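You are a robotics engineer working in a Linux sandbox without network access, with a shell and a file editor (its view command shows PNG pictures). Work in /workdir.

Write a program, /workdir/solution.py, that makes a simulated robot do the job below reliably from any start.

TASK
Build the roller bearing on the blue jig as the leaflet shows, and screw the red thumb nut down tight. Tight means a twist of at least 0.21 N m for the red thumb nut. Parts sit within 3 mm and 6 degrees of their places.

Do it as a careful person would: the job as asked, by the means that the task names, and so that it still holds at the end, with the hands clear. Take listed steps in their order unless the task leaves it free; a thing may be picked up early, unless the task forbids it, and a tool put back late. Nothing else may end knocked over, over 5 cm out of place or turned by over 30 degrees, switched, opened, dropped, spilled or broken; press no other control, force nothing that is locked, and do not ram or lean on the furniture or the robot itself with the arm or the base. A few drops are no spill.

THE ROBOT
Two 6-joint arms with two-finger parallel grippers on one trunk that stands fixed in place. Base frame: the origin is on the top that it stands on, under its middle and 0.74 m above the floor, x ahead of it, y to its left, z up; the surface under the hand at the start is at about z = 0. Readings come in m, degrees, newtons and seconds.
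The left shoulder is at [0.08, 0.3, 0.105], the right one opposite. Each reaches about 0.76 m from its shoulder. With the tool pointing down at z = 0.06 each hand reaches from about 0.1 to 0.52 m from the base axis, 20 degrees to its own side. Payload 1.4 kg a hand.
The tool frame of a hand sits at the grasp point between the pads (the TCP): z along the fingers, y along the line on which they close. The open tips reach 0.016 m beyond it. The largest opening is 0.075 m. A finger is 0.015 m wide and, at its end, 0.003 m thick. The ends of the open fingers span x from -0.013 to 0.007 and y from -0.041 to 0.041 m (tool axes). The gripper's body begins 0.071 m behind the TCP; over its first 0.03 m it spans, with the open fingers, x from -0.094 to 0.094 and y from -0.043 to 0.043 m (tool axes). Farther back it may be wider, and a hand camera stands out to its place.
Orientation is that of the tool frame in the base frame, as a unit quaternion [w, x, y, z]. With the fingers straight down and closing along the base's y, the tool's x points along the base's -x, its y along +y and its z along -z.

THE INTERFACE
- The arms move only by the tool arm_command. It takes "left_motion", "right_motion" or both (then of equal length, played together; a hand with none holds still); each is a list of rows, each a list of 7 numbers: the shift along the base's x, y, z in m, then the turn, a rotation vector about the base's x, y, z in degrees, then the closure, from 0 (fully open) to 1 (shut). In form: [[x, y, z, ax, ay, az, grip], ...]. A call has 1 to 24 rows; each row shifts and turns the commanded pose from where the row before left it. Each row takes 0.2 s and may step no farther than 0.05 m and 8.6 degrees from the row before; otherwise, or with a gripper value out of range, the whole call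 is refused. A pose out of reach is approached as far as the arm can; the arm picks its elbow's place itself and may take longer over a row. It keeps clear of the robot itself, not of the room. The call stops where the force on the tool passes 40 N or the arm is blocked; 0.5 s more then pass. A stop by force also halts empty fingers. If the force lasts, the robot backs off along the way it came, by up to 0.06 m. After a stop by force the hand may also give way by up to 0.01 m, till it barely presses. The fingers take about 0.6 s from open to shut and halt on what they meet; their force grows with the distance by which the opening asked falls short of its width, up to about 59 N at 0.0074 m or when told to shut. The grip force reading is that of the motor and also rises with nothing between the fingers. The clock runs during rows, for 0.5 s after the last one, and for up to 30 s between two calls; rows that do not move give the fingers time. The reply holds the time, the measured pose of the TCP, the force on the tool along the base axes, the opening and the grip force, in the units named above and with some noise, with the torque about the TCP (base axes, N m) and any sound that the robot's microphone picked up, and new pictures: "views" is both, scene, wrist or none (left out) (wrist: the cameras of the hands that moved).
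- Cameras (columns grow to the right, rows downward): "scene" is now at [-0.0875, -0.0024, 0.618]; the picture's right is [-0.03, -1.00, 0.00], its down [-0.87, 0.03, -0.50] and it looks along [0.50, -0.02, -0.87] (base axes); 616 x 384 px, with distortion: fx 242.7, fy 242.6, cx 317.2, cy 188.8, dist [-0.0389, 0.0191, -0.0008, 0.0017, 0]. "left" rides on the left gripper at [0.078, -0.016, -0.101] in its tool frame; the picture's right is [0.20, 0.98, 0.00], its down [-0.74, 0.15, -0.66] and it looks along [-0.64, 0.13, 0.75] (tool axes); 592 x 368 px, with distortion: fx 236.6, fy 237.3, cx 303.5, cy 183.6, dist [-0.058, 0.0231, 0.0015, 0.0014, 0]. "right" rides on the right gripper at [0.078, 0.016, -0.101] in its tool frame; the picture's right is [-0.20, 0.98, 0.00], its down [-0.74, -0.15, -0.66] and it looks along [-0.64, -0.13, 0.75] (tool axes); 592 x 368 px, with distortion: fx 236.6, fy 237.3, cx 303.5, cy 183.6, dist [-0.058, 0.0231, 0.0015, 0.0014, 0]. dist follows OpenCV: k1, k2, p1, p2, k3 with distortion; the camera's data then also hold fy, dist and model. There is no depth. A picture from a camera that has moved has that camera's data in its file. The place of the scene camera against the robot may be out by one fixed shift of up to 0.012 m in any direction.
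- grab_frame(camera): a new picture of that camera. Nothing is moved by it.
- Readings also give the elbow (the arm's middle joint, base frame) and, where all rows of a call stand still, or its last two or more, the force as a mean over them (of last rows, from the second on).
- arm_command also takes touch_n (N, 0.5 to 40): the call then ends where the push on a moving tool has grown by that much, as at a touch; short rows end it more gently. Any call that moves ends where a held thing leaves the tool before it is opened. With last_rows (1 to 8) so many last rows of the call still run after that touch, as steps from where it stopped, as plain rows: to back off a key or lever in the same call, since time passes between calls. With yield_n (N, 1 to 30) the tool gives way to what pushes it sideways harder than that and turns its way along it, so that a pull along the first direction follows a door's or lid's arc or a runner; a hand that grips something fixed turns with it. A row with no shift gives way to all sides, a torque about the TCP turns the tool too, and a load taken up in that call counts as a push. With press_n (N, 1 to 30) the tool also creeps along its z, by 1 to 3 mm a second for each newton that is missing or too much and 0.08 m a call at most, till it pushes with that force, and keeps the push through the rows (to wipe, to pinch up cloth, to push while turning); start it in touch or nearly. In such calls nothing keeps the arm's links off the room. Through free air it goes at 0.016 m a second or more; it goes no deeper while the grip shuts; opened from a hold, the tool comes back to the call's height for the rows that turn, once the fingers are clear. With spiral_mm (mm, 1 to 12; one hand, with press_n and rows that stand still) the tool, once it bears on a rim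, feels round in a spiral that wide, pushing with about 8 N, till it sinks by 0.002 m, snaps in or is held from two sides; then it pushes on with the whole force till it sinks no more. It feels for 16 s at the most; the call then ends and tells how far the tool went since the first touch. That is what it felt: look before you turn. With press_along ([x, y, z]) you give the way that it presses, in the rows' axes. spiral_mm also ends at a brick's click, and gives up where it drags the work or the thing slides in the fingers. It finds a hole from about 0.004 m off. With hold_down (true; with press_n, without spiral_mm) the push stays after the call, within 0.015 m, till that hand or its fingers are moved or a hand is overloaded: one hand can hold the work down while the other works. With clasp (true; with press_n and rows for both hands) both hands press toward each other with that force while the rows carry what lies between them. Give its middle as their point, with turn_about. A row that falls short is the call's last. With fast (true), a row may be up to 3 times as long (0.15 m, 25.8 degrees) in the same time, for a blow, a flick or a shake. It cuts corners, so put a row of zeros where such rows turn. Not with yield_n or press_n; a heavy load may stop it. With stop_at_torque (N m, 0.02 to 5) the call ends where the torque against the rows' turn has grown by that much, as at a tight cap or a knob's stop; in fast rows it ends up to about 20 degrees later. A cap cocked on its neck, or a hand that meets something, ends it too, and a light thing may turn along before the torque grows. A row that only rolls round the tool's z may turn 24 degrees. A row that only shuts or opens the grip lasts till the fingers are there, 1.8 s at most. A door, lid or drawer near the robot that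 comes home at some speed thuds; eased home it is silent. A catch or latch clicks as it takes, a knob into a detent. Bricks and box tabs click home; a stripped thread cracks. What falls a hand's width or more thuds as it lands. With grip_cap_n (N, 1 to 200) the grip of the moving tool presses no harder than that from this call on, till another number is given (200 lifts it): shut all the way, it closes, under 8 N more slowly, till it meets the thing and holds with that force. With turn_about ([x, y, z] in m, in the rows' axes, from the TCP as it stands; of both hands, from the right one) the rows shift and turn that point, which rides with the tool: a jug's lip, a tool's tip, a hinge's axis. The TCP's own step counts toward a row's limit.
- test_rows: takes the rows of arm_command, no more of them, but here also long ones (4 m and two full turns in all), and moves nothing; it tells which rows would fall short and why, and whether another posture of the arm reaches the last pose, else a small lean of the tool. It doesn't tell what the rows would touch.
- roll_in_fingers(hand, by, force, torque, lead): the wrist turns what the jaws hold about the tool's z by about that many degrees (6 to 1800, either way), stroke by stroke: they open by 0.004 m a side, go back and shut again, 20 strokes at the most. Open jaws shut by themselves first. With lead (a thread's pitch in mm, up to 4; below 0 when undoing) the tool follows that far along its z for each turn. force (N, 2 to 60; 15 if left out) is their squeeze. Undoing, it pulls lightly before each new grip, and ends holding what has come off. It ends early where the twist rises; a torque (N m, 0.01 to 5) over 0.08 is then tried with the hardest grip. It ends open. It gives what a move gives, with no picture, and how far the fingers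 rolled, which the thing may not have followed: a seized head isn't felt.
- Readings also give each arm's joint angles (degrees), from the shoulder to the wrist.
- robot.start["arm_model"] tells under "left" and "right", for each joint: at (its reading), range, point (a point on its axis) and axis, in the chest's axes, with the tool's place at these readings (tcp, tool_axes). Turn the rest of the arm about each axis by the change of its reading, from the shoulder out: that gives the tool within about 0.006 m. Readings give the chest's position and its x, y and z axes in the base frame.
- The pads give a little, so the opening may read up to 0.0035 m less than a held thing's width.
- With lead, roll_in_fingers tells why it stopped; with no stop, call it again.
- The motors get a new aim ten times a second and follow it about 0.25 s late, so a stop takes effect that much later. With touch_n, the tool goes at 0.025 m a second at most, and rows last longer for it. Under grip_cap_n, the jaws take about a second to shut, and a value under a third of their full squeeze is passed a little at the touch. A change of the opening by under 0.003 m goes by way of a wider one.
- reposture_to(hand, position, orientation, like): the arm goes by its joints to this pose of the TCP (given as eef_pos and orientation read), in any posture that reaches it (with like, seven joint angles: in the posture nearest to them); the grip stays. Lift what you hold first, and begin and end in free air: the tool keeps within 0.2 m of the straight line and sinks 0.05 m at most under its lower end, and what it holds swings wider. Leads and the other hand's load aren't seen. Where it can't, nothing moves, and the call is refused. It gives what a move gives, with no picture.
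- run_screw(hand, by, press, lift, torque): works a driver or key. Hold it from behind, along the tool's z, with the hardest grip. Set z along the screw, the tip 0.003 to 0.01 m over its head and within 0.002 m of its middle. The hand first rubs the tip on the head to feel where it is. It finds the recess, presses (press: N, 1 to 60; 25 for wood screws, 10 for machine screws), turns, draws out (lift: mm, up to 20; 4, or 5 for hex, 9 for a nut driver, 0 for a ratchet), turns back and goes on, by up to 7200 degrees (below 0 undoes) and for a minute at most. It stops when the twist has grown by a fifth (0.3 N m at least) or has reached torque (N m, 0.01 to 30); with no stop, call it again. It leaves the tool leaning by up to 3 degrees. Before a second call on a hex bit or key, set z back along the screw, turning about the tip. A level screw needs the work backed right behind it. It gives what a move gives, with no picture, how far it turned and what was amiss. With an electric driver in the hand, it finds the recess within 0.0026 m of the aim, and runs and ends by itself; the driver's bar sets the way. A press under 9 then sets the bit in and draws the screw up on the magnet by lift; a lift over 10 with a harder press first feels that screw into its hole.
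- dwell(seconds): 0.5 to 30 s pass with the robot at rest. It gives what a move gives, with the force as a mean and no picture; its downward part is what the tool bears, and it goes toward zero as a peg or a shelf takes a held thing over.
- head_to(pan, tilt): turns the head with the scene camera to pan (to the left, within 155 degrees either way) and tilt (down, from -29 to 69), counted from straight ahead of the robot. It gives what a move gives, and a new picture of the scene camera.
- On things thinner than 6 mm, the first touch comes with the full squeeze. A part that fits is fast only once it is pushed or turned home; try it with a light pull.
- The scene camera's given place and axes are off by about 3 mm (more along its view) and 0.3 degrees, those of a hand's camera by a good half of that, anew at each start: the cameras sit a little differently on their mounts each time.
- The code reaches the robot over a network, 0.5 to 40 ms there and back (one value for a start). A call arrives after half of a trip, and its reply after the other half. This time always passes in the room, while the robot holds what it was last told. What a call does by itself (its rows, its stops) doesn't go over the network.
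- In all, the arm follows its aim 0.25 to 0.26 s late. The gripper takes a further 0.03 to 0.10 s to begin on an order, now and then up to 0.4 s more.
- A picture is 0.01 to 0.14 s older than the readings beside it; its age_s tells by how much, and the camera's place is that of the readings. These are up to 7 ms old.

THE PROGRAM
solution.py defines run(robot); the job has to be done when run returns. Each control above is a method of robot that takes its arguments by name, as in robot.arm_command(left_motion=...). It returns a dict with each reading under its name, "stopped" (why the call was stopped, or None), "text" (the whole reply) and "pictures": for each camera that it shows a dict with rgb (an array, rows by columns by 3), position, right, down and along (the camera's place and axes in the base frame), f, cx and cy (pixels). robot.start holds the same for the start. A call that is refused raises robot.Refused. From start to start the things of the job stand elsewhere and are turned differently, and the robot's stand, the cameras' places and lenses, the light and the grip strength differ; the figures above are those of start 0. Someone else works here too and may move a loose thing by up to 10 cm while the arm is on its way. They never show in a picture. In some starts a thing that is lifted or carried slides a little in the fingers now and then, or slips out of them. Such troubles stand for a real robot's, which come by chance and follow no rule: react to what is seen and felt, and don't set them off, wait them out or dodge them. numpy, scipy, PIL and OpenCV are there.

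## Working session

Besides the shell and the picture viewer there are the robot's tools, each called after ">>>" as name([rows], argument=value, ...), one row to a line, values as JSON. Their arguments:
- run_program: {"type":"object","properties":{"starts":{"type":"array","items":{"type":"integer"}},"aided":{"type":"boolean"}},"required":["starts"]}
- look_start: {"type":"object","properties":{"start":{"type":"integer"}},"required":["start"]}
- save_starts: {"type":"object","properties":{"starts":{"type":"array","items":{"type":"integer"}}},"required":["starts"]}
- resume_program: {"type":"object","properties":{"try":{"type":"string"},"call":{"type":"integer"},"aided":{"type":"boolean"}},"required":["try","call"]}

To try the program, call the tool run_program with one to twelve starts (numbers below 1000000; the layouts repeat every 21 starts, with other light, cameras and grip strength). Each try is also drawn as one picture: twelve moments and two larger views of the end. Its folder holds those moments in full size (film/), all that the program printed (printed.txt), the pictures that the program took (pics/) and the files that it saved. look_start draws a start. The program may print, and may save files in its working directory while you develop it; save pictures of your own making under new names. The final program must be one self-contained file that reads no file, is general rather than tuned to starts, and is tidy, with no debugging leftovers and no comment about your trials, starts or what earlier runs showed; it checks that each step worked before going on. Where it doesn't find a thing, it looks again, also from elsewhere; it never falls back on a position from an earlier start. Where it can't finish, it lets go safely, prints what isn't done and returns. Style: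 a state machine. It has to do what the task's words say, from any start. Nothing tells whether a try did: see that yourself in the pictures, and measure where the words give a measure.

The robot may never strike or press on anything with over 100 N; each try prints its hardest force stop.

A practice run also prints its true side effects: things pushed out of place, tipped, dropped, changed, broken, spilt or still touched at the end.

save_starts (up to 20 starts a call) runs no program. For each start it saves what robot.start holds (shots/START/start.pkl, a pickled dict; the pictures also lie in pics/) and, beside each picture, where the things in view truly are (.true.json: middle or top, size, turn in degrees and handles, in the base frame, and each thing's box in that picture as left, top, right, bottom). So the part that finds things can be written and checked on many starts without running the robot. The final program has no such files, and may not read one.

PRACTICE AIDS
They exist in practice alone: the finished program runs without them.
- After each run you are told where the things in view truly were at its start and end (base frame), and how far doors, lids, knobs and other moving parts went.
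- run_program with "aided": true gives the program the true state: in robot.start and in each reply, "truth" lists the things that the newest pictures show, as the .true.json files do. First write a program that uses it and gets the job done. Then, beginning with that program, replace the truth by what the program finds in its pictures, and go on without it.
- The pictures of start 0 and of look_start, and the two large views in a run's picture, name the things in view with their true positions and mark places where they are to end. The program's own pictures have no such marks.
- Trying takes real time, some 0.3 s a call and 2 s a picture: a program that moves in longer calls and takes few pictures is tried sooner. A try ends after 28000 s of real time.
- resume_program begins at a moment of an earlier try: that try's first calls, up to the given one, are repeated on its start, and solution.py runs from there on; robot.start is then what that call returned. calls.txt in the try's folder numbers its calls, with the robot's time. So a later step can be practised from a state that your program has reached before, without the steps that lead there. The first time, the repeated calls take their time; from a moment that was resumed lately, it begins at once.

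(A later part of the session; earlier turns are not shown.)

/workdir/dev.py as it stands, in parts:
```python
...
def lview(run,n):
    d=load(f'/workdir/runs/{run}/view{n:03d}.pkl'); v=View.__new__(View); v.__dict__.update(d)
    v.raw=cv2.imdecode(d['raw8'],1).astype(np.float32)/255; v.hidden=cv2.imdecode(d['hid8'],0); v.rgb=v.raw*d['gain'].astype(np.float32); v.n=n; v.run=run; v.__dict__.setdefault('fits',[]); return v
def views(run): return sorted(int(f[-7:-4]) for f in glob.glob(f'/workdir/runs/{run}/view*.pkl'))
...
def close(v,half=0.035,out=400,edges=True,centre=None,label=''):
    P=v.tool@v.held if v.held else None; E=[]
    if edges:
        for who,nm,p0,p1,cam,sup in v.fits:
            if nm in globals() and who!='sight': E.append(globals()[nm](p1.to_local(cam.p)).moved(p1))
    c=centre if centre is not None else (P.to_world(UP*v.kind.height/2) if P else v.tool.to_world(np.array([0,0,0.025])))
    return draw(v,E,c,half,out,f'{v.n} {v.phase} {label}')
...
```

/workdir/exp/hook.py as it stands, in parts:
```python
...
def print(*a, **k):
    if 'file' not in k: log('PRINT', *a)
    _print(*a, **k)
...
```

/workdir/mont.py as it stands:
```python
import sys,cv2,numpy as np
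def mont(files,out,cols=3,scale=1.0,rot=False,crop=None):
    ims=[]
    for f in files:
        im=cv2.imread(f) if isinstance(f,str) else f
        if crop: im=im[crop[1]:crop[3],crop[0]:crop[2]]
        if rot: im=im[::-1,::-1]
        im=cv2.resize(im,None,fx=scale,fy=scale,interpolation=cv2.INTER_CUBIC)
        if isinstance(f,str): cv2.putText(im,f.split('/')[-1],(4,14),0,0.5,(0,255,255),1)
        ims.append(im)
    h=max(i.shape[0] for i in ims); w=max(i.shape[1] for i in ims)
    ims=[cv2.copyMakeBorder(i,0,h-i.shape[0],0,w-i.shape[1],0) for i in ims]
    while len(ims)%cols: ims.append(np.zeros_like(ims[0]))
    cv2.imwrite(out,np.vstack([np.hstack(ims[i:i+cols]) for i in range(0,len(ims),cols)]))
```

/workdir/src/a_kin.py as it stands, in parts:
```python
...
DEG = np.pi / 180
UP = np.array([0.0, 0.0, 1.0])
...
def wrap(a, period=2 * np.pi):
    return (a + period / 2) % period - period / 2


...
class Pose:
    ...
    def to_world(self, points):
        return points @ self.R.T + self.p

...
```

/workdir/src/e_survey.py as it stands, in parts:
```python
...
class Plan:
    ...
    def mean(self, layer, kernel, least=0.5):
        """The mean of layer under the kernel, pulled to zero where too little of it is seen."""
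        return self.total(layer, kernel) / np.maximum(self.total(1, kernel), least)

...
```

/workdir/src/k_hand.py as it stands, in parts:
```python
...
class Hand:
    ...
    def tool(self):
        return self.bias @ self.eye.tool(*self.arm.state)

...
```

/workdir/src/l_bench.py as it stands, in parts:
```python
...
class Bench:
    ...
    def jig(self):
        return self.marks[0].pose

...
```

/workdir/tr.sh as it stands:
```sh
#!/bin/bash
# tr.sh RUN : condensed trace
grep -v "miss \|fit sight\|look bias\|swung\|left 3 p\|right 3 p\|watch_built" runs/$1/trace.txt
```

View /workdir/v/a.png

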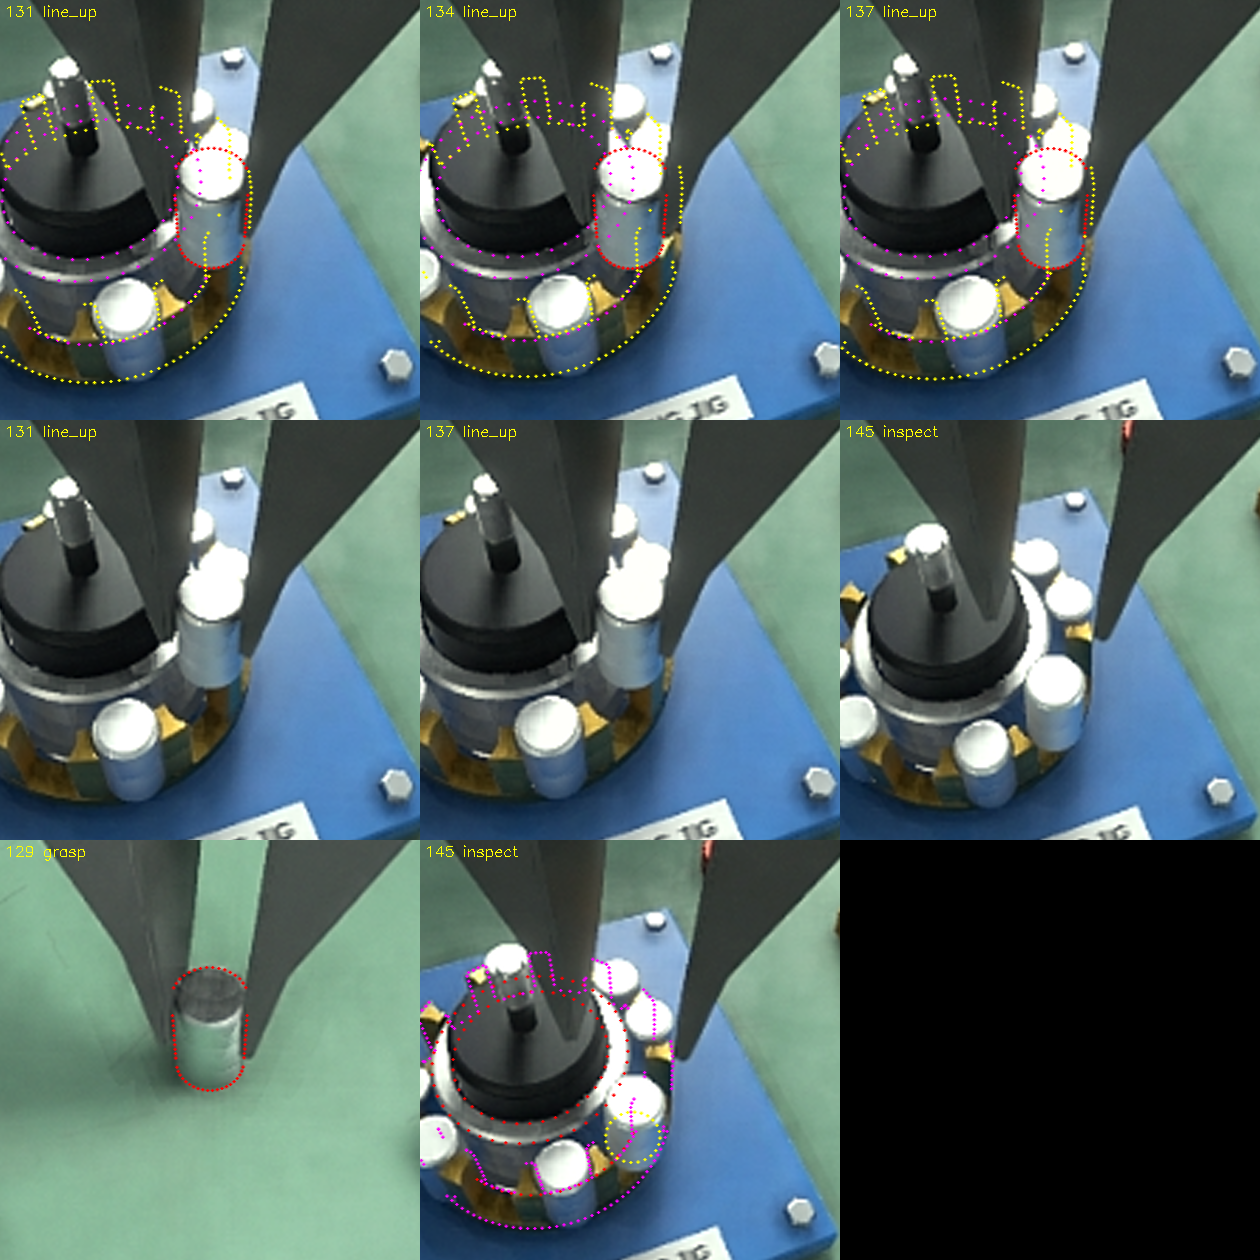

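```bash
cd /workdir; ./tr.sh 027_start105 | grep "==\|PRINT\|move\|seated\|STOP" | cut -c1-150 | grep -v "== carry\|== line_up\|== grasp\|== release\|== inspect\|== approach\|== choose" | sed 's/array//g; s/direct.*//' | head -150
```

```text
[  0    0.0] == begin 
[  0    0.0] == survey 0
[ 14   46.4]    move ('left', 'inner ring', ([164.13, 182.65,   0.  ]), 'pitch 0', 'cost 0.05', 'q', ([-38.28, -17.53,  39.87,  70.01,  -0.6
[ 27   84.3] == insert 0
[ 30   91.9]       fit seated inner_ring_shape sup 0.88 n 45 d [-0.17  0.29  0.11] [-0.01 -0.02  0.  ]
[ 30   91.9]    move ('left', 'cage', ([308.5 , 314.58,   0.  ]), 'pitch 0', 'cost 0.00', 'q', ([ 3.96, 11.73, 12.31, 68.03, -0.66, -3.19]),
[ 37  111.0] == insert 1
[ 39  115.8]       fit seated cage_shape sup 0.95 n 235 d [-0.19  0.31  0.08] [-0.01 -0.    0.28]
[ 39  115.8]    move ('left', 'roller', ([127.01, 109.32,   0.  ]), 'pitch 0', 'cost 0.04', 'q', ([-71.07,  -4.57,  28.05,  68.63,  -0.68,  
[ 45  131.7] == insert 2
[ 55  146.1] == insert 2
[ 57  151.0]       fit seated roller_shape sup 0.12 n 3 d [2.41 0.54 0.05] [-0.  0.  0.]
[ 57  151.0] == press 2
[ 60  161.4]    move ('left', 'roller', ([293.23, 179.95,   0.  ]), 'pitch 0', 'cost 0.29', 'q', ([-27.28,   8.42,  14.19,  69.1 ,  -0.65,  
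[ 70  182.3] == insert 3
[ 72  186.9]       fit seated roller_shape sup 0.75 n 18 d [-3.17 -0.69  0.1 ] [-0. -0.  0.]
[ 72  186.9] == press 3
[ 75  197.9]    move ('left', 'roller', ([126.13, -33.06,   0.  ]), 'pitch 0', 'cost 0.33', 'q', ([-77.94,  25.25,  -7.55,  74.28,  -0.71,  
[ 90  225.7] == insert 4
[ 92  230.5]       fit seated roller_shape sup 0.71 n 17 d [ 0.66  1.15 -0.09] [-0.01  0.   -0.  ]
[ 92  230.5]    move ('left', 'roller', ([167.4 ,  -1.57,   0.  ]), 'pitch 0', 'cost 0.03', 'q', ([-70.5 ,  20.92,  -1.61,  72.48,  -0.71,  
[102  253.8] == insert 5
[104  258.6]       fit seated roller_shape sup 1.00 n 24 d [ 0.09 -0.09  0.11] [-0. -0.  0.]
[104  258.6]    move ('left', 'roller', ([379.78,  36.36,   0.  ]), 'pitch 0', 'cost 0.10', 'q', ([-39.66,  46.16, -41.21,  86.7 ,  -0.7 ,  
[118  284.8] == insert 6
[120  289.8]       fit seated roller_shape sup 0.90 n 19 d [ 0.28  0.08 -0.06] [-0.  0. -0.]
[120  289.8]    move ('left', 'roller', ([ 149.42, -142.73,    0.  ]), 'pitch 0', 'cost 0.29', 'q', ([-83.41,  47.1 , -43.11,  86.2 ,  -0.55
[127  310.9] == insert 7
[129  315.9]       fit seated roller_shape sup 0.96 n 23 d [ 0.45 -0.1   0.11] [-0.01  0.    0.  ]
[129  315.9]    move ('left', 'roller', ([411.03, -27.29,   0.  ]), 'pitch 0', 'cost 1.04', 'q', ([-47.85,  47.58, -43.9 ,  86.46,  -0.57, 1
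[138  337.1] == insert 8
[140  341.8]       fit seated roller_shape sup 1.00 n 24 d [-0.62  0.11  0.08] [-0.   -0.01  0.  ]
[140  341.8]    move ('right', 'roller', ([ 394.57, -156.79,    0.  ]), 'pitch 0', 'cost 0.25', 'q', ([ 23.91,  30.87, -16.13,  75.26,   0. 
[159  402.8] == insert 9
[167  415.0] == insert 9
[177  429.2] == insert 9
[179  434.1]       fit seated roller_shape sup 0.95 n 19 d [ 0.18 -0.55  0.07] [-0. -0.  0.]
[179  434.1]    move ('right', 'roller', ([ 357.68, -214.78,    0.  ]), 'pitch 0', 'cost 1.32', 'q', ([16.11, 18.68,  3.05, 70.08, -0.02, -0
[185  450.1] == insert 10
[187  454.9]       fit seated roller_shape sup 0.92 n 22 d [-0.94 -1.21  0.09] [-0. -0. -0.]
[187  454.9]    move ('right', 'roller', ([ 271.05, -309.96,    0.  ]), 'pitch 0', 'cost 0.73', 'q', ([-1.96, -2.58, 27.3 , 67.1 ,  0.02, -3
[202  483.9] == insert 11
[206  491.1] == insert 11
[212  500.7] == insert 11
[216  508.1] == insert 11
[217  510.5] PRINT Setback: the roller did not go in
[217  510.5] == recover 11
[217  510.5] == set_down 11
[220  521.0]    move ('right', 'roller', ([133.94, -46.07,   0.  ]), 'pitch 0', 'cost 0.80', 'q', ([74.27,  9.38, 14.16, 67.37,  0.06, -2.73
[233  544.3] == insert 11
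[237  551.4] == insert 11
[245  563.2] == insert 11
[255  577.5] == insert 11
[257  582.5]       fit seated roller_shape sup 0.54 n 13 d [-2.96 -4.   -0.08] [ 0.01 -0.01  0.  ]
[257  582.5] == press 11
[260  593.7]    move ('right', 'roller', ([ 529.1 , -221.23,    0.  ]), 'pitch 15', 'cost 0.47', 'q', ([  9.97,  44.9 , -39.46,  69.7 ,  -2.
[269  611.8] == set_down 11
[272  625.0]    move ('right', 'roller', ([149.13, -19.15,   0.  ]), 'pitch 0', 'cost 0.73', 'q', ([73.1 , 15.75,  5.73, 68.63,  0.07, -3.85
[276  636.1]     arm_command right 23 p [193.2  16.2 107.4] w 0.2 F [1.9, 2.5, -0.4] T 0.01 STOP stopped in row 10 (right hand): the held thing left t
[276  636.1] PRINT Setback: the right arm stopped: stopped in row 10 (right hand): the held thing left the tool; the commanded pose is now the measure
[276  636.1] == recover 11
[278  638.9]    move ('right', 'roller', ([ 157.61, -265.04,    0.  ]), 'pitch -22', 'cost 0.74', 'q', ([ 55.88, -14.21,  43.06,  79.57, -12
[279  646.3]    move ('right', 'roller', ([ 151.69, -265.36,    0.  ]), 'pitch -30', 'cost 0.99', 'q', ([ 60.77,  -7.21,  42.75,  81.48, -14
[283  656.5] == set_down 11
[286  667.4]    move ('right', 'roller', ([119.69, -61.48,   0.  ]), 'pitch 0', 'cost 0.73', 'q', ([76.18,  5.18, 18.28, 66.9 ,  0.06, -0.78
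[298  689.6] == insert 11
[299  692.4] PRINT Setback: the roller did not go in
[299  692.4] == recover 11
[299  692.4] == set_down 11
[302  702.8]    move ('right', 'roller', ([118.75, -61.32,   0.  ]), 'pitch 0', 'cost 0.73', 'q', ([76.38,  5.15, 18.18, 66.86,  0.08, -0.58
[307  717.2] == insert 11
[313  726.8] == insert 11
[316  732.8] == insert 11
[321  741.3] == insert 11
[322  743.8] PRINT Setback: the roller did not go in
[322  743.8] == recover 11
[322  743.8] == set_down 11
[325  754.5]    move ('right', 'roller', ([118.98, -62.12,   0.  ]), 'pitch 0', 'cost 0.73', 'q', ([76.29,  4.92, 18.31, 66.88,  0.09, -0.68
[333  772.1] == insert 11
[335  777.2]       fit seated roller_shape sup 0.92 n 22 d [ 2.62 -1.31  0.14] [ 0. -0. -0.]
[335  777.2] == press 11
[338  788.1]    move ('right', 'roller', ([198.28,   5.1 ,   0.  ]), 'pitch 0', 'cost 0.17', 'q', ([62.06, 22.8 , -4.  , 71.23,  0.09, 30.11
[361  824.7] == insert 12
[371  839.1] == insert 12
[378  849.7] == insert 12
[384  859.4] == insert 12
[385  862.0] PRINT Setback: the roller did not go in
[385  862.0] == recover 12
[385  862.0] == set_down 12
[388  872.0]    move ('right', 'roller', ([148.92,  -1.77,   0.  ]), 'pitch 0', 'cost 0.15', 'q', ([73.97, 19.18,  0.91, 69.83,  0.14, -2.99
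[389  873.8]    move ('right', 'fallen roller', ([149.76,  -3.29,   0.  ]), 'pitch 40', 'cost 0.18', 'q', ([ 73.77, -17.1 ,  47.15,  19.88, 
[394  887.0] == set_down 12
[397  900.0]    move ('right', 'roller', ([146.86,  -0.52,   0.  ]), 'pitch 0', 'cost 0.15', 'q', ([74.37, 19.29,  0.85, 69.92,  0.13, -2.58
[407  923.7] == insert 12
[409  928.6]       fit seated roller_shape sup 0.95 n 21 d [ 0.87 -0.6  -0.  ] [ 0.  0. -0.]
[409  928.6]    move None cpu 2.8
[409  928.6] == survey 13
[414  943.8]    move ('left', 'roller', ([478.16, 497.67,   0.  ]), 'pitch 10', 'cost 1.48', 'q', ([ 25.99,  47.85, -45.89,  79.49,   0.05, 
[415  955.5]    move None cpu 0.3
[415  955.5] == scan 13
[416  961.9]    move ('right', 'roller', ([  41.95, -435.62,    0.  ]), 'pitch 0', 'cost 0.27', 'q', ([-80.15, -27.25,  43.64,  73.6 ,   0.1
[419  976.1]    move None cpu 0.5
[419  976.1] == survey 13
[423  985.6]    move ('left', 'roller', ([470.43, 505.45,   0.  ]), 'pitch 10', 'cost 1.26', 'q', ([ 27.67,  46.41, -43.31,  78.88,   2.32, 
[424  998.0]    move None cpu 0.4
[424  998.0] == scan 13
[425 1004.5]    move ('right', 'roller', ([  90.94, -445.03,    0.  ]), 'pitch 0', 'cost 0.18', 'q', ([-67.13, -19.47,  39.16,  70.3 ,   0.1
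[428 1018.6]    move None cpu 0.4
[428 1018.6] == give_up 13
[430 1024.1] PRINT Not done: roller, outer ring, angle ring, clamp disc, thumb nut
```

```bash
cd /workdir; awk '/^\[ 42 /,/^\[ 76 /' runs/027_start105/trace.txt | grep -v "fit sight\|left 3 p" | cut -c1-180; cat src/d_shapes.py | sed -n 1,130p
```

```text
[ 42  123.3]     arm_command left 1 p [121.6 114.1  32.7] w 13.7 F [-0.6, -0.2, 2.1] T -0.07 3.1s
[ 42  123.3]       look bias [-0.18  0.63 -0.4 ] [0.14 0.08 0.05]
[ 42  123.3]       fit grasp held_roller_shape sup 1.00 n 25 d [ 0.44 -0.18 -0.09] [-0.02 -0.02  0.  ]
[ 42  123.3]       held [-1.28  0.35 31.54] [ -0.04   0.04 -57.3 ] vs plan [-1.3   0.37 -0.46]
[ 42  123.3] == carry 2
[ 43  129.1]     arm_command left 24 p [308.9  75.3  80.6] w 13.7 F [0.8, -0.1, -0.3] T -0.03 8.9s
[ 43  129.1]       miss [-0.02 -0.01 -0.06  0.05  0.14 -0.27] mm [0.2  0.01 0.29]
[ 43  129.1] == line_up 2
[ 43  129.1]       look bias [1.08 0.56 1.26] [-0.11 -0.27  0.16]
[ 43  129.1]       fit measure_held held_roller_shape sup 0.33 n 9 d [-0.71  0.16 -0.14] [0.02 0.08 0.  ]
[ 43  129.1]       fit watch_built inner_ring_shape sup 0.71 n 36 d [-0.13 -0.61 -0.01] [0.01 0.01 0.  ]
[ 43  129.1]       fit watch_built cage_shape sup 0.97 n 113 d [-0.11  0.19  0.1 ] [ 0.   -0.   -0.15]
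[ 43  129.1]       swung [ 1.6   0.08 -0.67] part-goal [3.04 0.5  8.77] tilt [-1.46  0.76] q [-38.52  23.02  -3.07  70.03  -0.4  -26.56]
[ 45  131.7]       trim miss [-1.6  -0.03  0.03]
[ 45  131.7] == insert 2
[ 45  131.7]       swung [ 1.91 -0.02  0.22] part-goal [ 1.02 -1.8  10.86] tilt [-0.86  1.38] q [-38.58  23.08  -3.1   70.14  -1.28 -26.57]
[ 46  134.4]     arm_command left 10 p [306.1  74.3  79.1] w 13.7 F [0.8, 1.4, 7.8] T 0.01 4.8s
[ 46  134.4]       miss [-0.1  -2.29 -1.12  1.5   0.02  0.03] mm [ 0.08 -0.7  17.59]
[ 47  136.6]     arm_command left 8 p [307.2  73.5  79.1] w 13.7 F [0.0, -0.5, -0.1] T -0.03 5.3s
[ 47  136.6]       miss [-0.04  0.05 -0.14  0.01  0.41  0.  ] mm [1.03 0.36 0.12]
[ 47  136.6] == line_up 2
[ 47  136.6]       look bias [0.82 0.17 0.9 ] [-0.1 -0.2  0.1]
[ 47  136.6]       fit measure_held held_roller_shape sup 0.22 n 6 d [-0.85  0.13 -0.17] [0.02 0.09 0.  ]
[ 47  136.6]       fit watch_built inner_ring_shape sup 0.71 n 36 d [0.36 0.01 0.01] [0.02 0.03 0.  ]
[ 47  136.6]       fit watch_built cage_shape sup 0.96 n 117 d [0.11 0.07 0.07] [ 0.01  0.   -0.  ]
[ 47  136.6]       swung [ 1.25  0.05 -0.2 ] part-goal [ 1.65 -0.45  6.95] tilt [-1.34  0.47] q [-39.1   23.33  -3.13  70.06  -0.2  -26.  ]
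[ 55  146.1]       trim miss [-1.25 -0.06  0.2 ]
[ 55  146.1] == insert 2
[ 55  146.1]       swung [ 1.6  -0.01 -0.12] part-goal [ 1.57 -0.76  9.03] tilt [-1.28  0.57] q [-39.01  23.33  -3.15  70.06  -0.32 -26.02]
[ 56  148.6]     arm_command left 9 p [307.6  73.9  65. ] w 13.7 F [0.7, -0.5, 0.8] T 0.03 4.7s
[ 56  148.6]       miss [ 0.08 -0.38 -0.33  0.05  0.19 -0.04] mm [ 2.01 -0.33  3.26]
[ 56  148.6] == release 2
[ 57  151.0]     arm_command left 8 p [307.2  75.3 109.6] w 19.6 F [0.4, 0.5, 0.0] T -0.02 3.8s
[ 57  151.0]       miss [ 0.03 -0.06  0.37 -0.18  0.   -0.04] mm [-0.49  0.6  -1.17]
[ 57  151.0] == inspect 2
[ 57  151.0]       look bias [0.29 0.17 0.83] [-0.07 -0.15  0.06]
[ 57  151.0]       fit watch_built inner_ring_shape sup 0.57 n 28 d [-0.09 -0.    0.02] [0.02 0.02 0.  ]
[ 57  151.0]       fit watch_built cage_shape sup 0.96 n 130 d [-0.05  0.07  0.02] [0.  0.  0.1]
[ 57  151.0]       fit seated roller_shape sup 0.12 n 3 d [2.41 0.54 0.05] [-0.  0.  0.]
[ 57  151.0] == press 2
[ 58  156.2]     arm_command left 7 p [307.4  74.4 108.9] w 0.1 F [-0.3, 1.8, -1.2] T 0.01 5.6s
[ 58  156.2]       miss [ 0.1   0.14  0.22 -0.11 -0.05 -0.55] mm [-0.33  0.32 -1.62]
[ 58  156.2]       look bias [ 0.63 -0.15  0.75] [-0.15 -0.17  0.03]
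[ 59  159.6]     arm_command left 13 p [305.7  75.6  59.6] w 0.1 F [2.0, -0.4, 11.1] T -0.01 4.3s
[ 59  159.6]       miss [-0.01 -0.94 -1.89  2.81 -0.06  0.  ] mm [-1.13  0.75 14.13]
[ 60  161.4]     arm_command left 6 p [307.3  75.4 109.7] w 0.1 F [-0.4, 0.5, 0.1] T -0.01 2.4s
[ 60  161.4]       miss [ 0.03  0.03  0.14 -0.53  0.06  0.08] mm [ 1.51 -0.77 -1.15]
[ 60  161.4] == choose 3
[ 60  161.4]    built [('inn', array([ 0.06, -0.31]), 0.0), ('cag', array([-0.41,  0.93]), 0.2)] jig [276.45  71.01   0.  ] -0.2
[ 60  161.4]    move ('left', 'roller', array([293.23, 179.95,   0.  ]), 'pitch 0', 'cost 0.29', 'q', array([-27.28,   8.42,  14.19,  69.1 ,  -0.65,   0.62]), 'direct', True) cpu 0
[ 60  161.4] == approach 3
[ 61  163.9]     arm_command left 6 p [287.9 182.7  89.9] w 31.9 F [1.4, 0.2, 0.5] T -0.01 4.1s
[ 61  163.9]       miss [ 0.21 -0.38  0.06  0.06 -0.06  0.24] mm [0.06 1.08 1.43]
[ 61  163.9]       look bias [0.16 0.04 1.59] [-0.1  -0.22  0.02]
[ 61  163.9] == grasp 3
[ 62  167.6]     arm_command left 8 p [286.2 180.8  30.4] w 31.9 F [-0.4, 0.9, -1.1] T 0.03 3.7s
[ 62  167.6]       miss [ 0.    0.06  0.07  0.11 -0.05 -0.11] mm [-0.96  0.23 -0.37]
[ 62  167.6]       swung [-0.26 -0.22  0.05] part-goal [-1.27  0.48 -0.92] q [-27.42  11.92  23.8   56.38  -0.62   0.28]
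[ 63  168.7]       trim miss [ 0.19  0.18 -0.04]
[ 64  169.7]     arm_command left 1 p [286.8 181.1  31.2] w 13.6 F [1.2, 0.5, -0.7] T -0.04 2.7s
[ 64  169.7]       look bias [1.04 0.57 1.27] [-0.08 -0.23  0.14]
[ 64  169.7]       fit grasp held_roller_shape sup 0.86 n 24 d [ 0.34  0.15 -0.19] [-0.01 -0.06  0.  ]
[ 64  169.7]       held [-0.41  0.31 31.93] [  0.11  -0.04 -57.3 ] vs plan [-0.34  0.28 -0.07]
[ 64  169.7] == carry 3
[ 65  175.4]     arm_command left 24 p [234.6  79.6  96.1] w 13.6 F [0.8, 0.3, -0.1] T 0.0 7.6s
[ 66  177.3]     arm_command left 7 p [236.   76.7  78.1] w 13.6 F [0.7, -0.7, 0.0] T 0.0 3.9s
[ 66  177.3]       miss [-0.03  0.13 -0.18 -0.02 -0.09  0.13] mm [ 0.15 -1.09  0.11]
[ 66  177.3] == line_up 3
[ 66  177.3]       look bias [ 0.22  0.79 -0.76] [ 0.25 -0.01  0.  ]
[ 66  177.3]       fit measure_held held_roller_shape sup 0.93 n 25 d [ 0.25 -0.02  0.27] [ 0.14 -0.17  0.01]
[ 66  177.3]       fit watch_built inner_ring_shape sup 0.75 n 36 d [0.06 0.9  0.05] [-0.04  0.02  0.  ]
[ 66  177.3]       fit watch_built cage_shape sup 0.95 n 119 d [ 0.01 -0.35  0.03] [-0.01 -0.    0.14]
[ 66  177.3]       swung [ 1.37  0.07 -0.28] part-goal [ 1.7  -1.04  6.68] tilt [-1.01  0.89] q [-60.4    3.38  21.78  64.8   -0.4   87.55]
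[ 70  182.3]       trim miss [-1.39  0.05 -0.02]
[ 70  182.3] == insert 3
[ 70  182.3]       swung [ 1.8  -0.19  0.01] part-goal [ 0.44 -0.87  8.45] tilt [-0.69  0.91] q [-60.41   3.37  21.8   65.02  -0.7   87.48]
[ 71  184.7]     arm_command left 9 p [234.9  77.7  61.1] w 13.6 F [0.2, -0.4, -0.6] T -0.02 4.1s
[ 71  184.7]       miss [ 0.04  0.12 -0.18  0.12 -0.05 -0.05] mm [ 0.19 -0.25  0.17]
[ 71  184.7] == release 3
[ 72  186.9]     arm_command left 8 p [236.1  78.8 109.7] w 19.8 F [0.6, -0.5, -0.3] T 0.02 3.6s
[ 72  186.9]       miss [ 0.   -0.08  0.16 -0.23  0.09 -0.  ] mm [ 0.36 -0.04 -0.25]
[ 72  186.9] == inspect 3
[ 72  186.9]       look bias [-0.25  0.83 -0.8 ] [0.23 0.06 0.08]
[ 72  186.9]       fit watch_built inner_ring_shape sup 0.76 n 38 d [0.05 0.08 0.05] [-0.04  0.02  0.  ]
[ 72  186.9]       fit watch_built cage_shape sup 0.90 n 128 d [-0.03  0.05  0.05] [-0.01 -0.    0.  ]
[ 72  186.9]       fit seated roller_shape sup 0.75 n 18 d [-3.17 -0.69  0.1 ] [-0. -0.  0.]
[ 72  186.9] == press 3
[ 73  192.9]     arm_command left 14 p [233.2  76.8 109. ] w 0.0 F [-1.3, 2.5, -2.0] T -0.03 7.2s
[ 73  192.9]       miss [-0.07  0.05  0.29 -0.22 -0.09  0.58] mm [-0.34  0.13 -1.43]
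[ 73  192.9]       look bias [-0.18 -0.32  0.37] [-0.03 -0.09  0.01]
[ 74  196.1]     arm_command left 12 p [233.4  76.4  59.8] w 0.0 F [0.5, -2.3, 11.3] T -0.02 4.1s
[ 74  196.1]       miss [ 0.01 -1.12 -2.03  3.09 -0.04  0.01] mm [-0.68  0.77 14.7 ]
[ 75  197.9]     arm_command left 6 p [233.7  75.9 110.5] w 0.0 F [0.4, 0.0, -0.8] T 0.03 2.5s
[ 75  197.9]       miss [-0.01 -0.12  0.13 -0.38  0.1   0.08] mm [ 0.86 -0.64 -0.24]
[ 75  197.9] == choose 4
[ 75  197.9]    built [('inn', array([0.17, 0.67]), -0.0), ('cag', array([-0.43,  0.62]), 0.4)] jig [276.39  70.81   0.  ] -0.2
[ 75  197.9]    move ('left', 'roller', array([126.13, -33.06,   0.  ]), 'pitch 0', 'cost 0.33', 'q', array([-77.94,  25.25,  -7.55,  74.28,  -0.71,  -5.03]), 'direct', True) cpu 0
[ 75  197.9] == approach 4
[ 76  200.3]     arm_command left 7 p [119.5 -27.1  85.8] w 31.9 F [-0.5, 0.7, -0.5] T 0.02 4.6s


# --------------------------------------------------------------------------
# What the things look like.  Each frame has its origin in the middle of the
# thing's foot; a tube is (bore, radius, foot, top).
# --------------------------------------------------------------------------

STEEL = np.array([1.0, -0.9, 0.5])
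DARK = np.array([-0.3, -0.4, -0.3])
BLACK = np.array([0.5, -1.4, 0.5])
BLUE = np.array([-0.1, -0.9, 1.0])
BRASS = np.array([0.8, 0.1, -0.9])
ORANGE = np.array([0.9, -0.3, -0.6])
RED = np.array([0.6, -0.6, 0.0])
BRIGHT = np.array([0.5, -0.2, 0.6])
ANY = np.zeros(3)
PAPER = np.array([0.8, -0.5, 0.3])

PLATE_HALF, PLATE_TOP = 70 * MM, 12 * MM
POST = (0.0, 21.9 * MM, PLATE_TOP, 56.5 * MM)
STUD = (0.0, 4 * MM, POST[3], 81 * MM)
TRAY_HALF, TRAY_PITCH, TRAY_HOLE = np.array([64.4, 85.6]) * MM, 42 * MM, 7.7 * MM
LEAFLET_HALF, LEAFLET_SLANT, LEAFLET_LEAN, LEAFLET_DEPTH = 0.217, 0.31, 30 * DEG, 0.19
POCKETS = 12
POCKET_STEP = 2 * np.pi / POCKETS
PITCH_RADIUS, POCKET_RADIUS = 36.75 * MM, 8.4 * MM
CAGE_BASE = (33.2 * MM, 41.5 * MM, 0.0, 5 * MM)
CAGE_TOP = 26 * MM


def unhidden(edges, eye, tubes):
    for tube in tubes:
        edges = edges[~behind(edges.points, eye, tube, -0.5 * MM)]
    return edges


def near_half(radius, z, cue, count, eye, far=False, bore=False, span=0.85):
    """The arc of a circle that is turned toward the eye, or the rest of it."""
    half = np.arccos(min(radius / max(np.hypot(eye[0], eye[1]), 1e-6), 1.0))
    half = (np.pi - half if far else half) * span
    return circle_edge(radius, z, cue, count, bore, np.arctan2(eye[1], eye[0]) + far * np.pi - half, 2 * half)


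def flanks(radius, foot, top, cue, count, eye):
    """The two lines along which a cylinder's side turns away from the eye."""
    half = np.arccos(min(radius / max(np.hypot(eye[0], eye[1]), 1e-6), 1.0))
    a, b = (heading(np.arctan2(eye[1], eye[0]) + s * half) for s in (-1, 1))
    return (line_edge(a * radius + UP * foot, a * radius + UP * top, a, cue, count)
            + line_edge(b * radius + UP * foot, b * radius + UP * top, b, cue, count))


def slab_shape(half, cue, eye):
    edges = []
    for k in range(4):
        out, side = heading(k * np.pi / 2), heading((k + 1) * np.pi / 2) * (half[1 - k % 2] - 5 * MM)
        near = eye @ out > half[k % 2]
        middle = out * (half[k % 2] - 0.4 * MM) + UP * 0.9 * MM if near else out * half[k % 2] + UP * (PLATE_TOP - 0.5 * MM)
        edges.append(line_edge(middle - side, middle + side, out, cue, 30))
    return joined(edges)


def plate_shape(eye):
    return unhidden(slab_shape([PLATE_HALF] * 2, BLUE, eye), eye, [(0.0, POST[1] + 3 * MM, 0.0, POST[3] + 3 * MM)])


def jig_shape(eye):
    post = (near_half(POST[1] - 0.4 * MM, POST[3] - 1.6 * MM, DARK, 24, eye, far=True)
            + flanks(POST[1], POST[2] + 8 * MM, POST[3] - 3 * MM, DARK, 8, eye))
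    return plate_shape(eye) + post[~behind(post.points, eye, STUD, 1.5 * MM)]


def tray_shape(eye):
    hole = circle_edge(TRAY_HOLE, PLATE_TOP, np.array([0.7, 0.3, 0.0]), 12, bore=True)
    holes = [hole.moved(Pose(np.array([i, j, 0]) * TRAY_PITCH)) for i in (-1, 0, 1) for j in (-1.5, -0.5, 0.5, 1.5)]
    return joined(holes + [slab_shape(TRAY_HALF, ORANGE, eye)])


def leaflet_corners():
    rise = np.array([np.sin(LEAFLET_LEAN), 0, np.cos(LEAFLET_LEAN)]) * LEAFLET_SLANT
    left, right = np.array([0, LEAFLET_HALF, 0]), np.array([0, -LEAFLET_HALF, 0])
    return np.array([left, right, right + rise, left + rise, left + [LEAFLET_DEPTH, 0, 0], right + [LEAFLET_DEPTH, 0, 0]])


def leaflet_shape(eye):
    left, right, top_right, top_left = leaflet_corners()[:4]
    return (line_edge(left, right, (-1, 0, 0), PAPER, 40)
            + line_edge(right, (right + top_right) / 2, (0, -1, 0), PAPER, 12)
            + line_edge(left, (left + top_left) / 2, (0, 1, 0), PAPER, 12))


def finger_shape(opening):
    edges = []
    for s in (1, -1):
        def at(x, y, z):
            return np.array([x * MM, s * (opening / 2 + y * MM), z * MM])
        edges += [line_edge(at(-8.8, 0, 12), at(-24.5, 0, -8), (0, -s, 0), DARK, 14),
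                  line_edge(at(6.33, 3.36, 10), at(6.33, 6.55, -8), (0, s, 0), DARK, 14),
                  line_edge(at(5.58, 0.8, 16), at(5.58, 1.8, 16), UP, DARK, 3)]
    return joined(edges)


FINGER_SECTIONS = np.array([(16.5, -3, 6, 2.5), (11, -10, 6.5, 3.3), (-12, -28, 7, 7), (-52, -52, 9, 24), (-71, -62, 9, 24)]) * MM


def finger_blocks(opening):
    """The corners of the convex pieces of both fingers, in the tool's frame."""
    return [np.array([(x, s * (opening / 2 + y), z) for z, x0, x1, thick in FINGER_SECTIONS[k:k + 2]
                      for x in (x0, x1) for y in (0, thick)])
            for s in (1, -1) for k in range(len(FINGER_SECTIONS) - 1)]


def block(x, y, z):
    return np.array([(a, b, c) for a in x for b in y for c in z], float)


HAND_BODY = block((-0.094, 0.012), (-0.066, 0.066), (-0.13, -0.066))


def in_cage(points):
    r = np.hypot(points[..., 0], points[..., 1])
    turn = wrap(np.arctan2(points[..., 1], points[..., 0]), POCKET_STEP)
    in_pocket = r * r + PITCH_RADIUS ** 2 - 2 * r * PITCH_RADIUS * np.cos(turn) < POCKET_RADIUS ** 2
    return (r > CAGE_BASE[0]) & (r < CAGE_BASE[1]) & ((points[..., 2] <= CAGE_BASE[3]) | ~in_pocket)


def prong_corner(radius, sign):
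    """A corner of the prong that stands on the x axis."""
    pocket = np.arccos((radius ** 2 + PITCH_RADIUS ** 2 - POCKET_RADIUS ** 2) / (2 * radius * PITCH_RADIUS))
    return radius * heading(sign * (POCKET_STEP / 2 - pocket))
```

```bash
cd /workdir; cat > exp/q2.py <<'E'
from dev import *
def show(run,ns,half=0.04,cols=3,out=420,edges=True):
    ims=[]
    for n in ns:
        v=lview(run,n); ims.append(close(v,half,out,edges=edges))
        P=v.tool@v.held if v.held else None
        tr=[(t['name'][:12],np.array(t['centre'])*1e3,t.get('tilt')) for t in v.truth or [] if np.hypot(*(np.array(t['centre'])-v.jig.p)[:2])<0.07 and (t['centre'][2]>0.0315 or 'roller' not in t['name'])]
        print(n,v.phase,'jig',(v.jig.p*1e3).round(1)[:2],'part mid',None if P is None else (P.to_world(UP*v.kind.height/2)*1e3).round(1),*[f'{a} {b} {c}' for a,b,c in tr])
    while len(ims)%cols: ims.append(ims[0]*0)
    cv2.imwrite('v/a.png',np.vstack([np.hstack(ims[k:k+cols]) for k in range(0,len(ims),cols)]))
E
python3 - <<'E'
exec(open('/workdir/exp/q2.py').read())
show('027_start105',[42,43,47,57,66,72])
E
```

```text
42 grasp jig [275.9  71.5] part mid None ribbed inner [270.  70.  28.] 0 brass cage [269.  71.  25.] 0
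43 line_up jig [276.2  71.3] part mid [315.6  72.8  61.3] bearing roll [308.  72.  55.] 8 ribbed inner [270.  70.  28.] 0 brass cage [269.  71.  25.] 0
47 line_up jig [276.2  71.1] part mid [314.7  71.6  59.4] bearing roll [307.  71.  53.] 9 ribbed inner [270.  70.  28.] 0 brass cage [269.  71.  25.] 0
57 inspect jig [276.4  71.1] part mid None bearing roll [308.  71.  40.] 8 ribbed inner [270.  70.  28.] 0 brass cage [270.  71.  25.] 0
66 line_up jig [276.4  70.9] part mid [240.4  70.6  58.9] bearing roll [235.  70.  60.] 1 ribbed inner [270.  70.  28.] 0 brass cage [270.  71.  25.] 0
72 inspect jig [276.3  70.8] part mid None bearing roll [232.  71.  32.] 7 ribbed inner [270.  70.  28.] 0 brass cage [270.  71.  25.] 0
```

View /workdir/v/a.png

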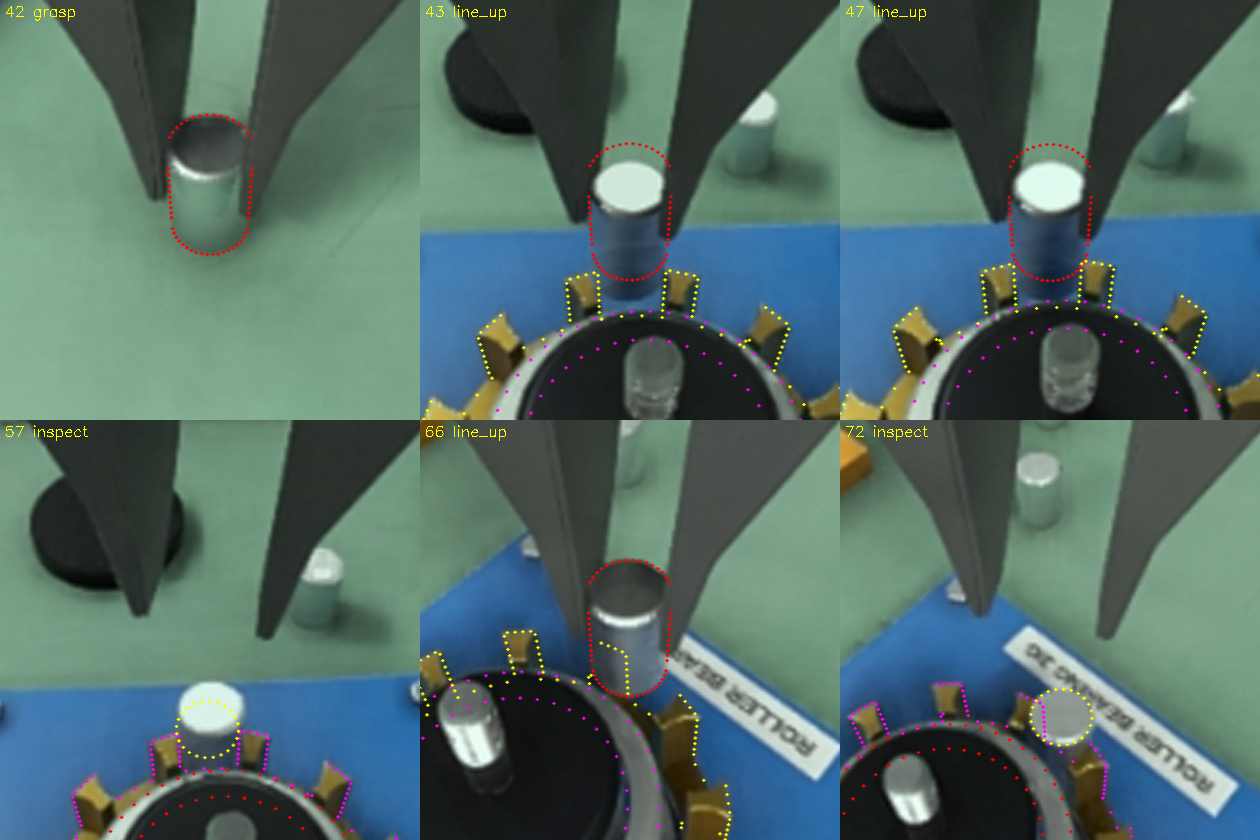

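```bash
cd /workdir; cat > exp/q3.py <<'E'
from dev import *
def table(run):
    V=[lview(run,n) for n in views(run)]
    inner=[np.array(t['centre']) for v in V for t in v.truth or [] if 'inner' in t['name'] and abs(t['centre'][2]-0.028)<0.001]
    J=np.mean(inner,0)*[1,1,0]; print('true jig ~',J*1e3)
    for v in V:
        if v.held is None: continue
        P=v.tool@v.held; mid=P.to_world(UP*v.kind.height/2)-v.jig.p+J
        c=[t for t in v.truth or [] if np.linalg.norm(np.array(t['centre'])-mid)<0.02]
        if not c: print(v.n,v.phase,'none'); continue
        t=min(c,key=lambda t:np.linalg.norm(np.array(t['centre'])-mid)); d=(np.array(t['centre'])-mid)
        sup=[f[5] for f in v.fits if f[0]=='measure_held']
        print(v.n,v.phase,v.hand[0],v.kind.name[:6],'true-est in tool',(d@v.tool.R*1e3).round(1),'tilt',t['tilt'],'est tilt %.0f'%(np.arccos(P.R[2,2])/DEG),'sup',np.round(sup,2), 'yaw-out %.0f'%(wrap(np.arctan2(-v.tool.R[1,0],-v.tool.R[0,0])-np.arctan2(*(P.p-v.jig.p)[1::-1]))/DEG))
E
python3 - <<'E'
exec(open('/workdir/exp/q3.py').read())
table('027_start105'); table('027_start109')
E
```

```text
true jig ~ [270.  70.   0.]
18 carry l inner  true-est in tool [ 0.7 -1.2 -0.8] tilt 2 est tilt 2 sup [0.61] yaw-out 178
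19 line_up l inner  true-est in tool [ 0.9 -0.5 -0.6] tilt 1 est tilt 1 sup [0.72] yaw-out -71
35 carry l cage true-est in tool [-0.1 -0.5  0.5] tilt 1 est tilt 1 sup [0.9] yaw-out 76
36 line_up l cage true-est in tool [0.4 0.1 0.8] tilt 1 est tilt 1 sup [0.84] yaw-out -71
43 line_up l roller true-est in tool [1.7 0.2 6.2] tilt 8 est tilt 2 sup [0.33] yaw-out -16
47 line_up l roller true-est in tool [1.7 0.1 6.4] tilt 9 est tilt 1 sup [0.22] yaw-out -16
66 line_up l roller true-est in tool [ 1.1  0.3 -1.1] tilt 1 est tilt 1 sup [0.93] yaw-out 29
83 line_up l roller true-est in tool [ 1.5 -0.6 -1. ] tilt 2 est tilt 2 sup [0.93] yaw-out -27
97 line_up l roller true-est in tool [ 1.2  0.7 -0.8] tilt 1 est tilt 1 sup [0.89] yaw-out 8
100 line_up l roller true-est in tool [ 1.2  0.7 -1. ] tilt 2 est tilt 2 sup [1.] yaw-out 16
112 line_up l roller true-est in tool [-0.  -0.5 -0.4] tilt 2 est tilt 2 sup [0.96] yaw-out -12
124 line_up l roller true-est in tool [ 2.2  0.3 -4.3] tilt 2 est tilt 2 sup [0.81] yaw-out 29
134 line_up l roller true-est in tool [-0.3  0.5  0.2] tilt 1 est tilt 2 sup [1.] yaw-out -165
153 line_up r roller true-est in tool [-0.6 -0.1  1.4] tilt 0 est tilt 1 sup [0.75] yaw-out 16
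159 line_up r roller true-est in tool [-1.8  0.6  2.1] tilt 1 est tilt 1 sup [0.59] yaw-out 15
161 line_up r roller true-est in tool [-1.9  0.3  2. ] tilt 1 est tilt 1 sup [0.52] yaw-out 15
169 line_up r roller true-est in tool [-1.6  0.3  1.3] tilt 1 est tilt 1 sup [0.84] yaw-out 15
184 line_up r roller true-est in tool [0.4 0.4 0.8] tilt 1 est tilt 1 sup [0.92] yaw-out -123
195 line_up r roller true-est in tool [0.2 0.1 0.1] tilt 1 est tilt 1 sup [1.] yaw-out -122
200 line_up r roller true-est in tool [ 0.3 -0.3  0.3] tilt 2 est tilt 2 sup [0.93] yaw-out -134
204 line_up r roller true-est in tool [ 0.5  0.2 -0.1] tilt 0 est tilt 1 sup [0.93] yaw-out -136
208 line_up r roller true-est in tool [0.9 0.1 0.4] tilt 1 est tilt 1 sup [0.93] yaw-out -136
214 line_up r roller true-est in tool [ 0.5 -0.5  0.6] tilt 1 est tilt 1 sup [0.93] yaw-out -137
218 set_down r roller true-est in tool [ 0.3 -2.   1.1] tilt 3 est tilt 2 sup [] yaw-out -145
224 line_up r roller true-est in tool [ 0.6 -0.7 -0.8] tilt 1 est tilt 1 sup [1.] yaw-out 168
231 line_up r roller true-est in tool [ 0.8 -0.3 -1.1] tilt 2 est tilt 1 sup [0.88] yaw-out 174
235 line_up r roller true-est in tool [ 0.4 -0.1 -0.8] tilt 1 est tilt 1 sup [0.96] yaw-out 177
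239 line_up r roller true-est in tool [ 0.8 -0.5 -0.4] tilt 1 est tilt 1 sup [0.96] yaw-out 179
247 line_up r roller true-est in tool [ 1.1 -0.2 -1. ] tilt 1 est tilt 1 sup [0.96] yaw-out 178
270 set_down r roller true-est in tool [-0.1 -1.5  3.2] tilt 1 est tilt 0 sup [] yaw-out -138
284 set_down r roller true-est in tool [ 0.3 -2.7  0.9] tilt 5 est tilt 5 sup [] yaw-out -174
290 line_up r roller true-est in tool [ 1.2 -0.1 -1.1] tilt 1 est tilt 1 sup [0.92] yaw-out -139
298 line_up r roller true-est in tool [ 1.2  0.3 -1. ] tilt 1 est tilt 1 sup [0.92] yaw-out -135
300 set_down r roller true-est in tool [ 1.3 -0.9  0.2] tilt 0 est tilt 0 sup [] yaw-out -145
306 line_up r roller true-est in tool [-0.4 -0.8 -0.5] tilt 1 est tilt 1 sup [1.] yaw-out 136
309 line_up r roller true-est in tool [-0.8  0.2 -0.2] tilt 1 est tilt 1 sup [0.92] yaw-out 136
315 line_up r roller true-est in tool [-0.6 -0.5 -0.4] tilt 1 est tilt 1 sup [1.] yaw-out 136
318 line_up r roller true-est in tool [-1.  -0.7 -0.8] tilt 1 est tilt 1 sup [1.] yaw-out 134
323 set_down r roller true-est in tool [ 0.9 -1.1  0.1] tilt 0 est tilt 0 sup [] yaw-out -146
330 line_up r roller true-est in tool [-0.7 -1.2 -0.8] tilt 1 est tilt 1 sup [1.] yaw-out 150
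344 line_up r roller true-est in tool [ 5.3 -0.   0.3] tilt 126 est tilt 1 sup [0.46] yaw-out -14
353 line_up r roller true-est in tool [ 5.8 -0.3  0.1] tilt 125 est tilt 2 sup [0.43] yaw-out -12
363 line_up r roller true-est in tool [ 5.1 -0.3 -0.1] tilt 126 est tilt 1 sup [0.41] yaw-out -14
373 line_up r roller true-est in tool [ 5.2 -0.1 -0. ] tilt 126 est tilt 1 sup [0.42] yaw-out -12
380 line_up r roller true-est in tool [ 5.7 -0.4 -0.7] tilt 126 est tilt 1 sup [0.34] yaw-out -11
386 set_down r roller true-est in tool [ 6.2 -1.4  0.1] tilt 125 est tilt 1 sup [] yaw-out -134
395 set_down r fallen true-est in tool [-2.4  1.4  0.4] tilt 18 est tilt 72 sup [] yaw-out 123
405 line_up r roller true-est in tool [ 0.5  0.2 -0.5] tilt 1 est tilt 1 sup [0.92] yaw-out -15
true jig ~ [381.9875 141.85     0.    ]
19 carry l inner  true-est in tool [-0.5 -1.   0.7] tilt 0 est tilt 0 sup [0.7] yaw-out 111
20 line_up l inner  true-est in tool [-0.1 -0.9  0.1] tilt 1 est tilt 1 sup [0.8] yaw-out -92
25 line_up l inner  true-est in tool [-0.3 -0.8 -0.2] tilt 1 est tilt 1 sup [0.78] yaw-out 21
40 carry l cage true-est in tool [-0.2 -0.6  0.3] tilt 1 est tilt 1 sup [0.91] yaw-out -164
41 line_up l cage true-est in tool [ 0.2 -0.2  1.1] tilt 0 est tilt 1 sup [0.86] yaw-out -89
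59 line_up l roller true-est in tool [ 1.  -0.2 -1.1] tilt 1 est tilt 1 sup [0.93] yaw-out -19
63 line_up l roller true-est in tool [ 1.   0.  -0.5] tilt 1 est tilt 1 sup [1.] yaw-out -15
70 line_up l roller true-est in tool [-0.  -0.2  0. ] tilt 1 est tilt 1 sup [0.92] yaw-out 16
73 line_up l roller true-est in tool [-0.4  0.2  0.5] tilt 2 est tilt 1 sup [1.] yaw-out 16
82 line_up l roller true-est in tool [ 0.5 -0.4 -0.2] tilt 1 est tilt 1 sup [1.] yaw-out -121
91 line_up l roller true-est in tool [ 0.3 -0.8 -0. ] tilt 1 est tilt 1 sup [0.85] yaw-out -9
94 line_up l roller true-est in tool [-0.1 -0.7 -0.2] tilt 2 est tilt 2 sup [0.81] yaw-out 2
110 line_up l roller true-est in tool [ 0.6 -0.3  0.6] tilt 1 est tilt 1 sup [1.] yaw-out -30
113 line_up l roller true-est in tool [ 0.6 -0.1  0.1] tilt 2 est tilt 2 sup [1.] yaw-out -28
122 line_up l roller true-est in tool [-0.8  0.   0.8] tilt 1 est tilt 1 sup [0.93] yaw-out 14
131 line_up l roller true-est in tool [-0.1 -0.5 -0.3] tilt 2 est tilt 2 sup [0.81] yaw-out 114
134 line_up l roller true-est in tool [ 0.4  0.  -0.6] tilt 2 est tilt 2 sup [0.85] yaw-out 118
137 line_up l roller true-est in tool [ 0.8 -1.  -0.5] tilt 1 est tilt 1 sup [0.81] yaw-out 115
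156 line_up l roller true-est in tool [ 0.2 -0.5 -0.2] tilt 2 est tilt 2 sup [0.83] yaw-out 142
165 line_up l roller true-est in tool [ 0.1 -1.5 -0.4] tilt 3 est tilt 2 sup [0.69] yaw-out 137
174 line_up l roller true-est in tool [ 0.3 -1.4 -0.2] tilt 4 est tilt 4 sup [0.93] yaw-out 128
195 line_up l roller true-est in tool [ 0.1 -1.   0.1] tilt 2 est tilt 2 sup [0.76] yaw-out 136
204 line_up l roller true-est in tool [-0.1 -0.7 -0.1] tilt 3 est tilt 3 sup [0.8] yaw-out 131
208 line_up l roller true-est in tool [-0.4 -0.9  0.2] tilt 2 est tilt 2 sup [0.96] yaw-out 132
222 line_up l roller true-est in tool [ 0.5 -0.1  0.7] tilt 1 est tilt 1 sup [0.93] yaw-out 0
240 set_down r roller true-est in tool [-0.6 -2.   2. ] tilt 1 est tilt 1 sup [] yaw-out -119
254 set_down r roller true-est in tool [1.5 0.1 0.7] tilt 4 est tilt 2 sup [] yaw-out -158
264 line_up l roller true-est in tool [ 1.2 -0.2 -0.8] tilt 1 est tilt 1 sup [0.9] yaw-out -28
272 line_up l roller true-est in tool [0.2 0.1 0.2] tilt 0 est tilt 1 sup [0.68] yaw-out 14
```

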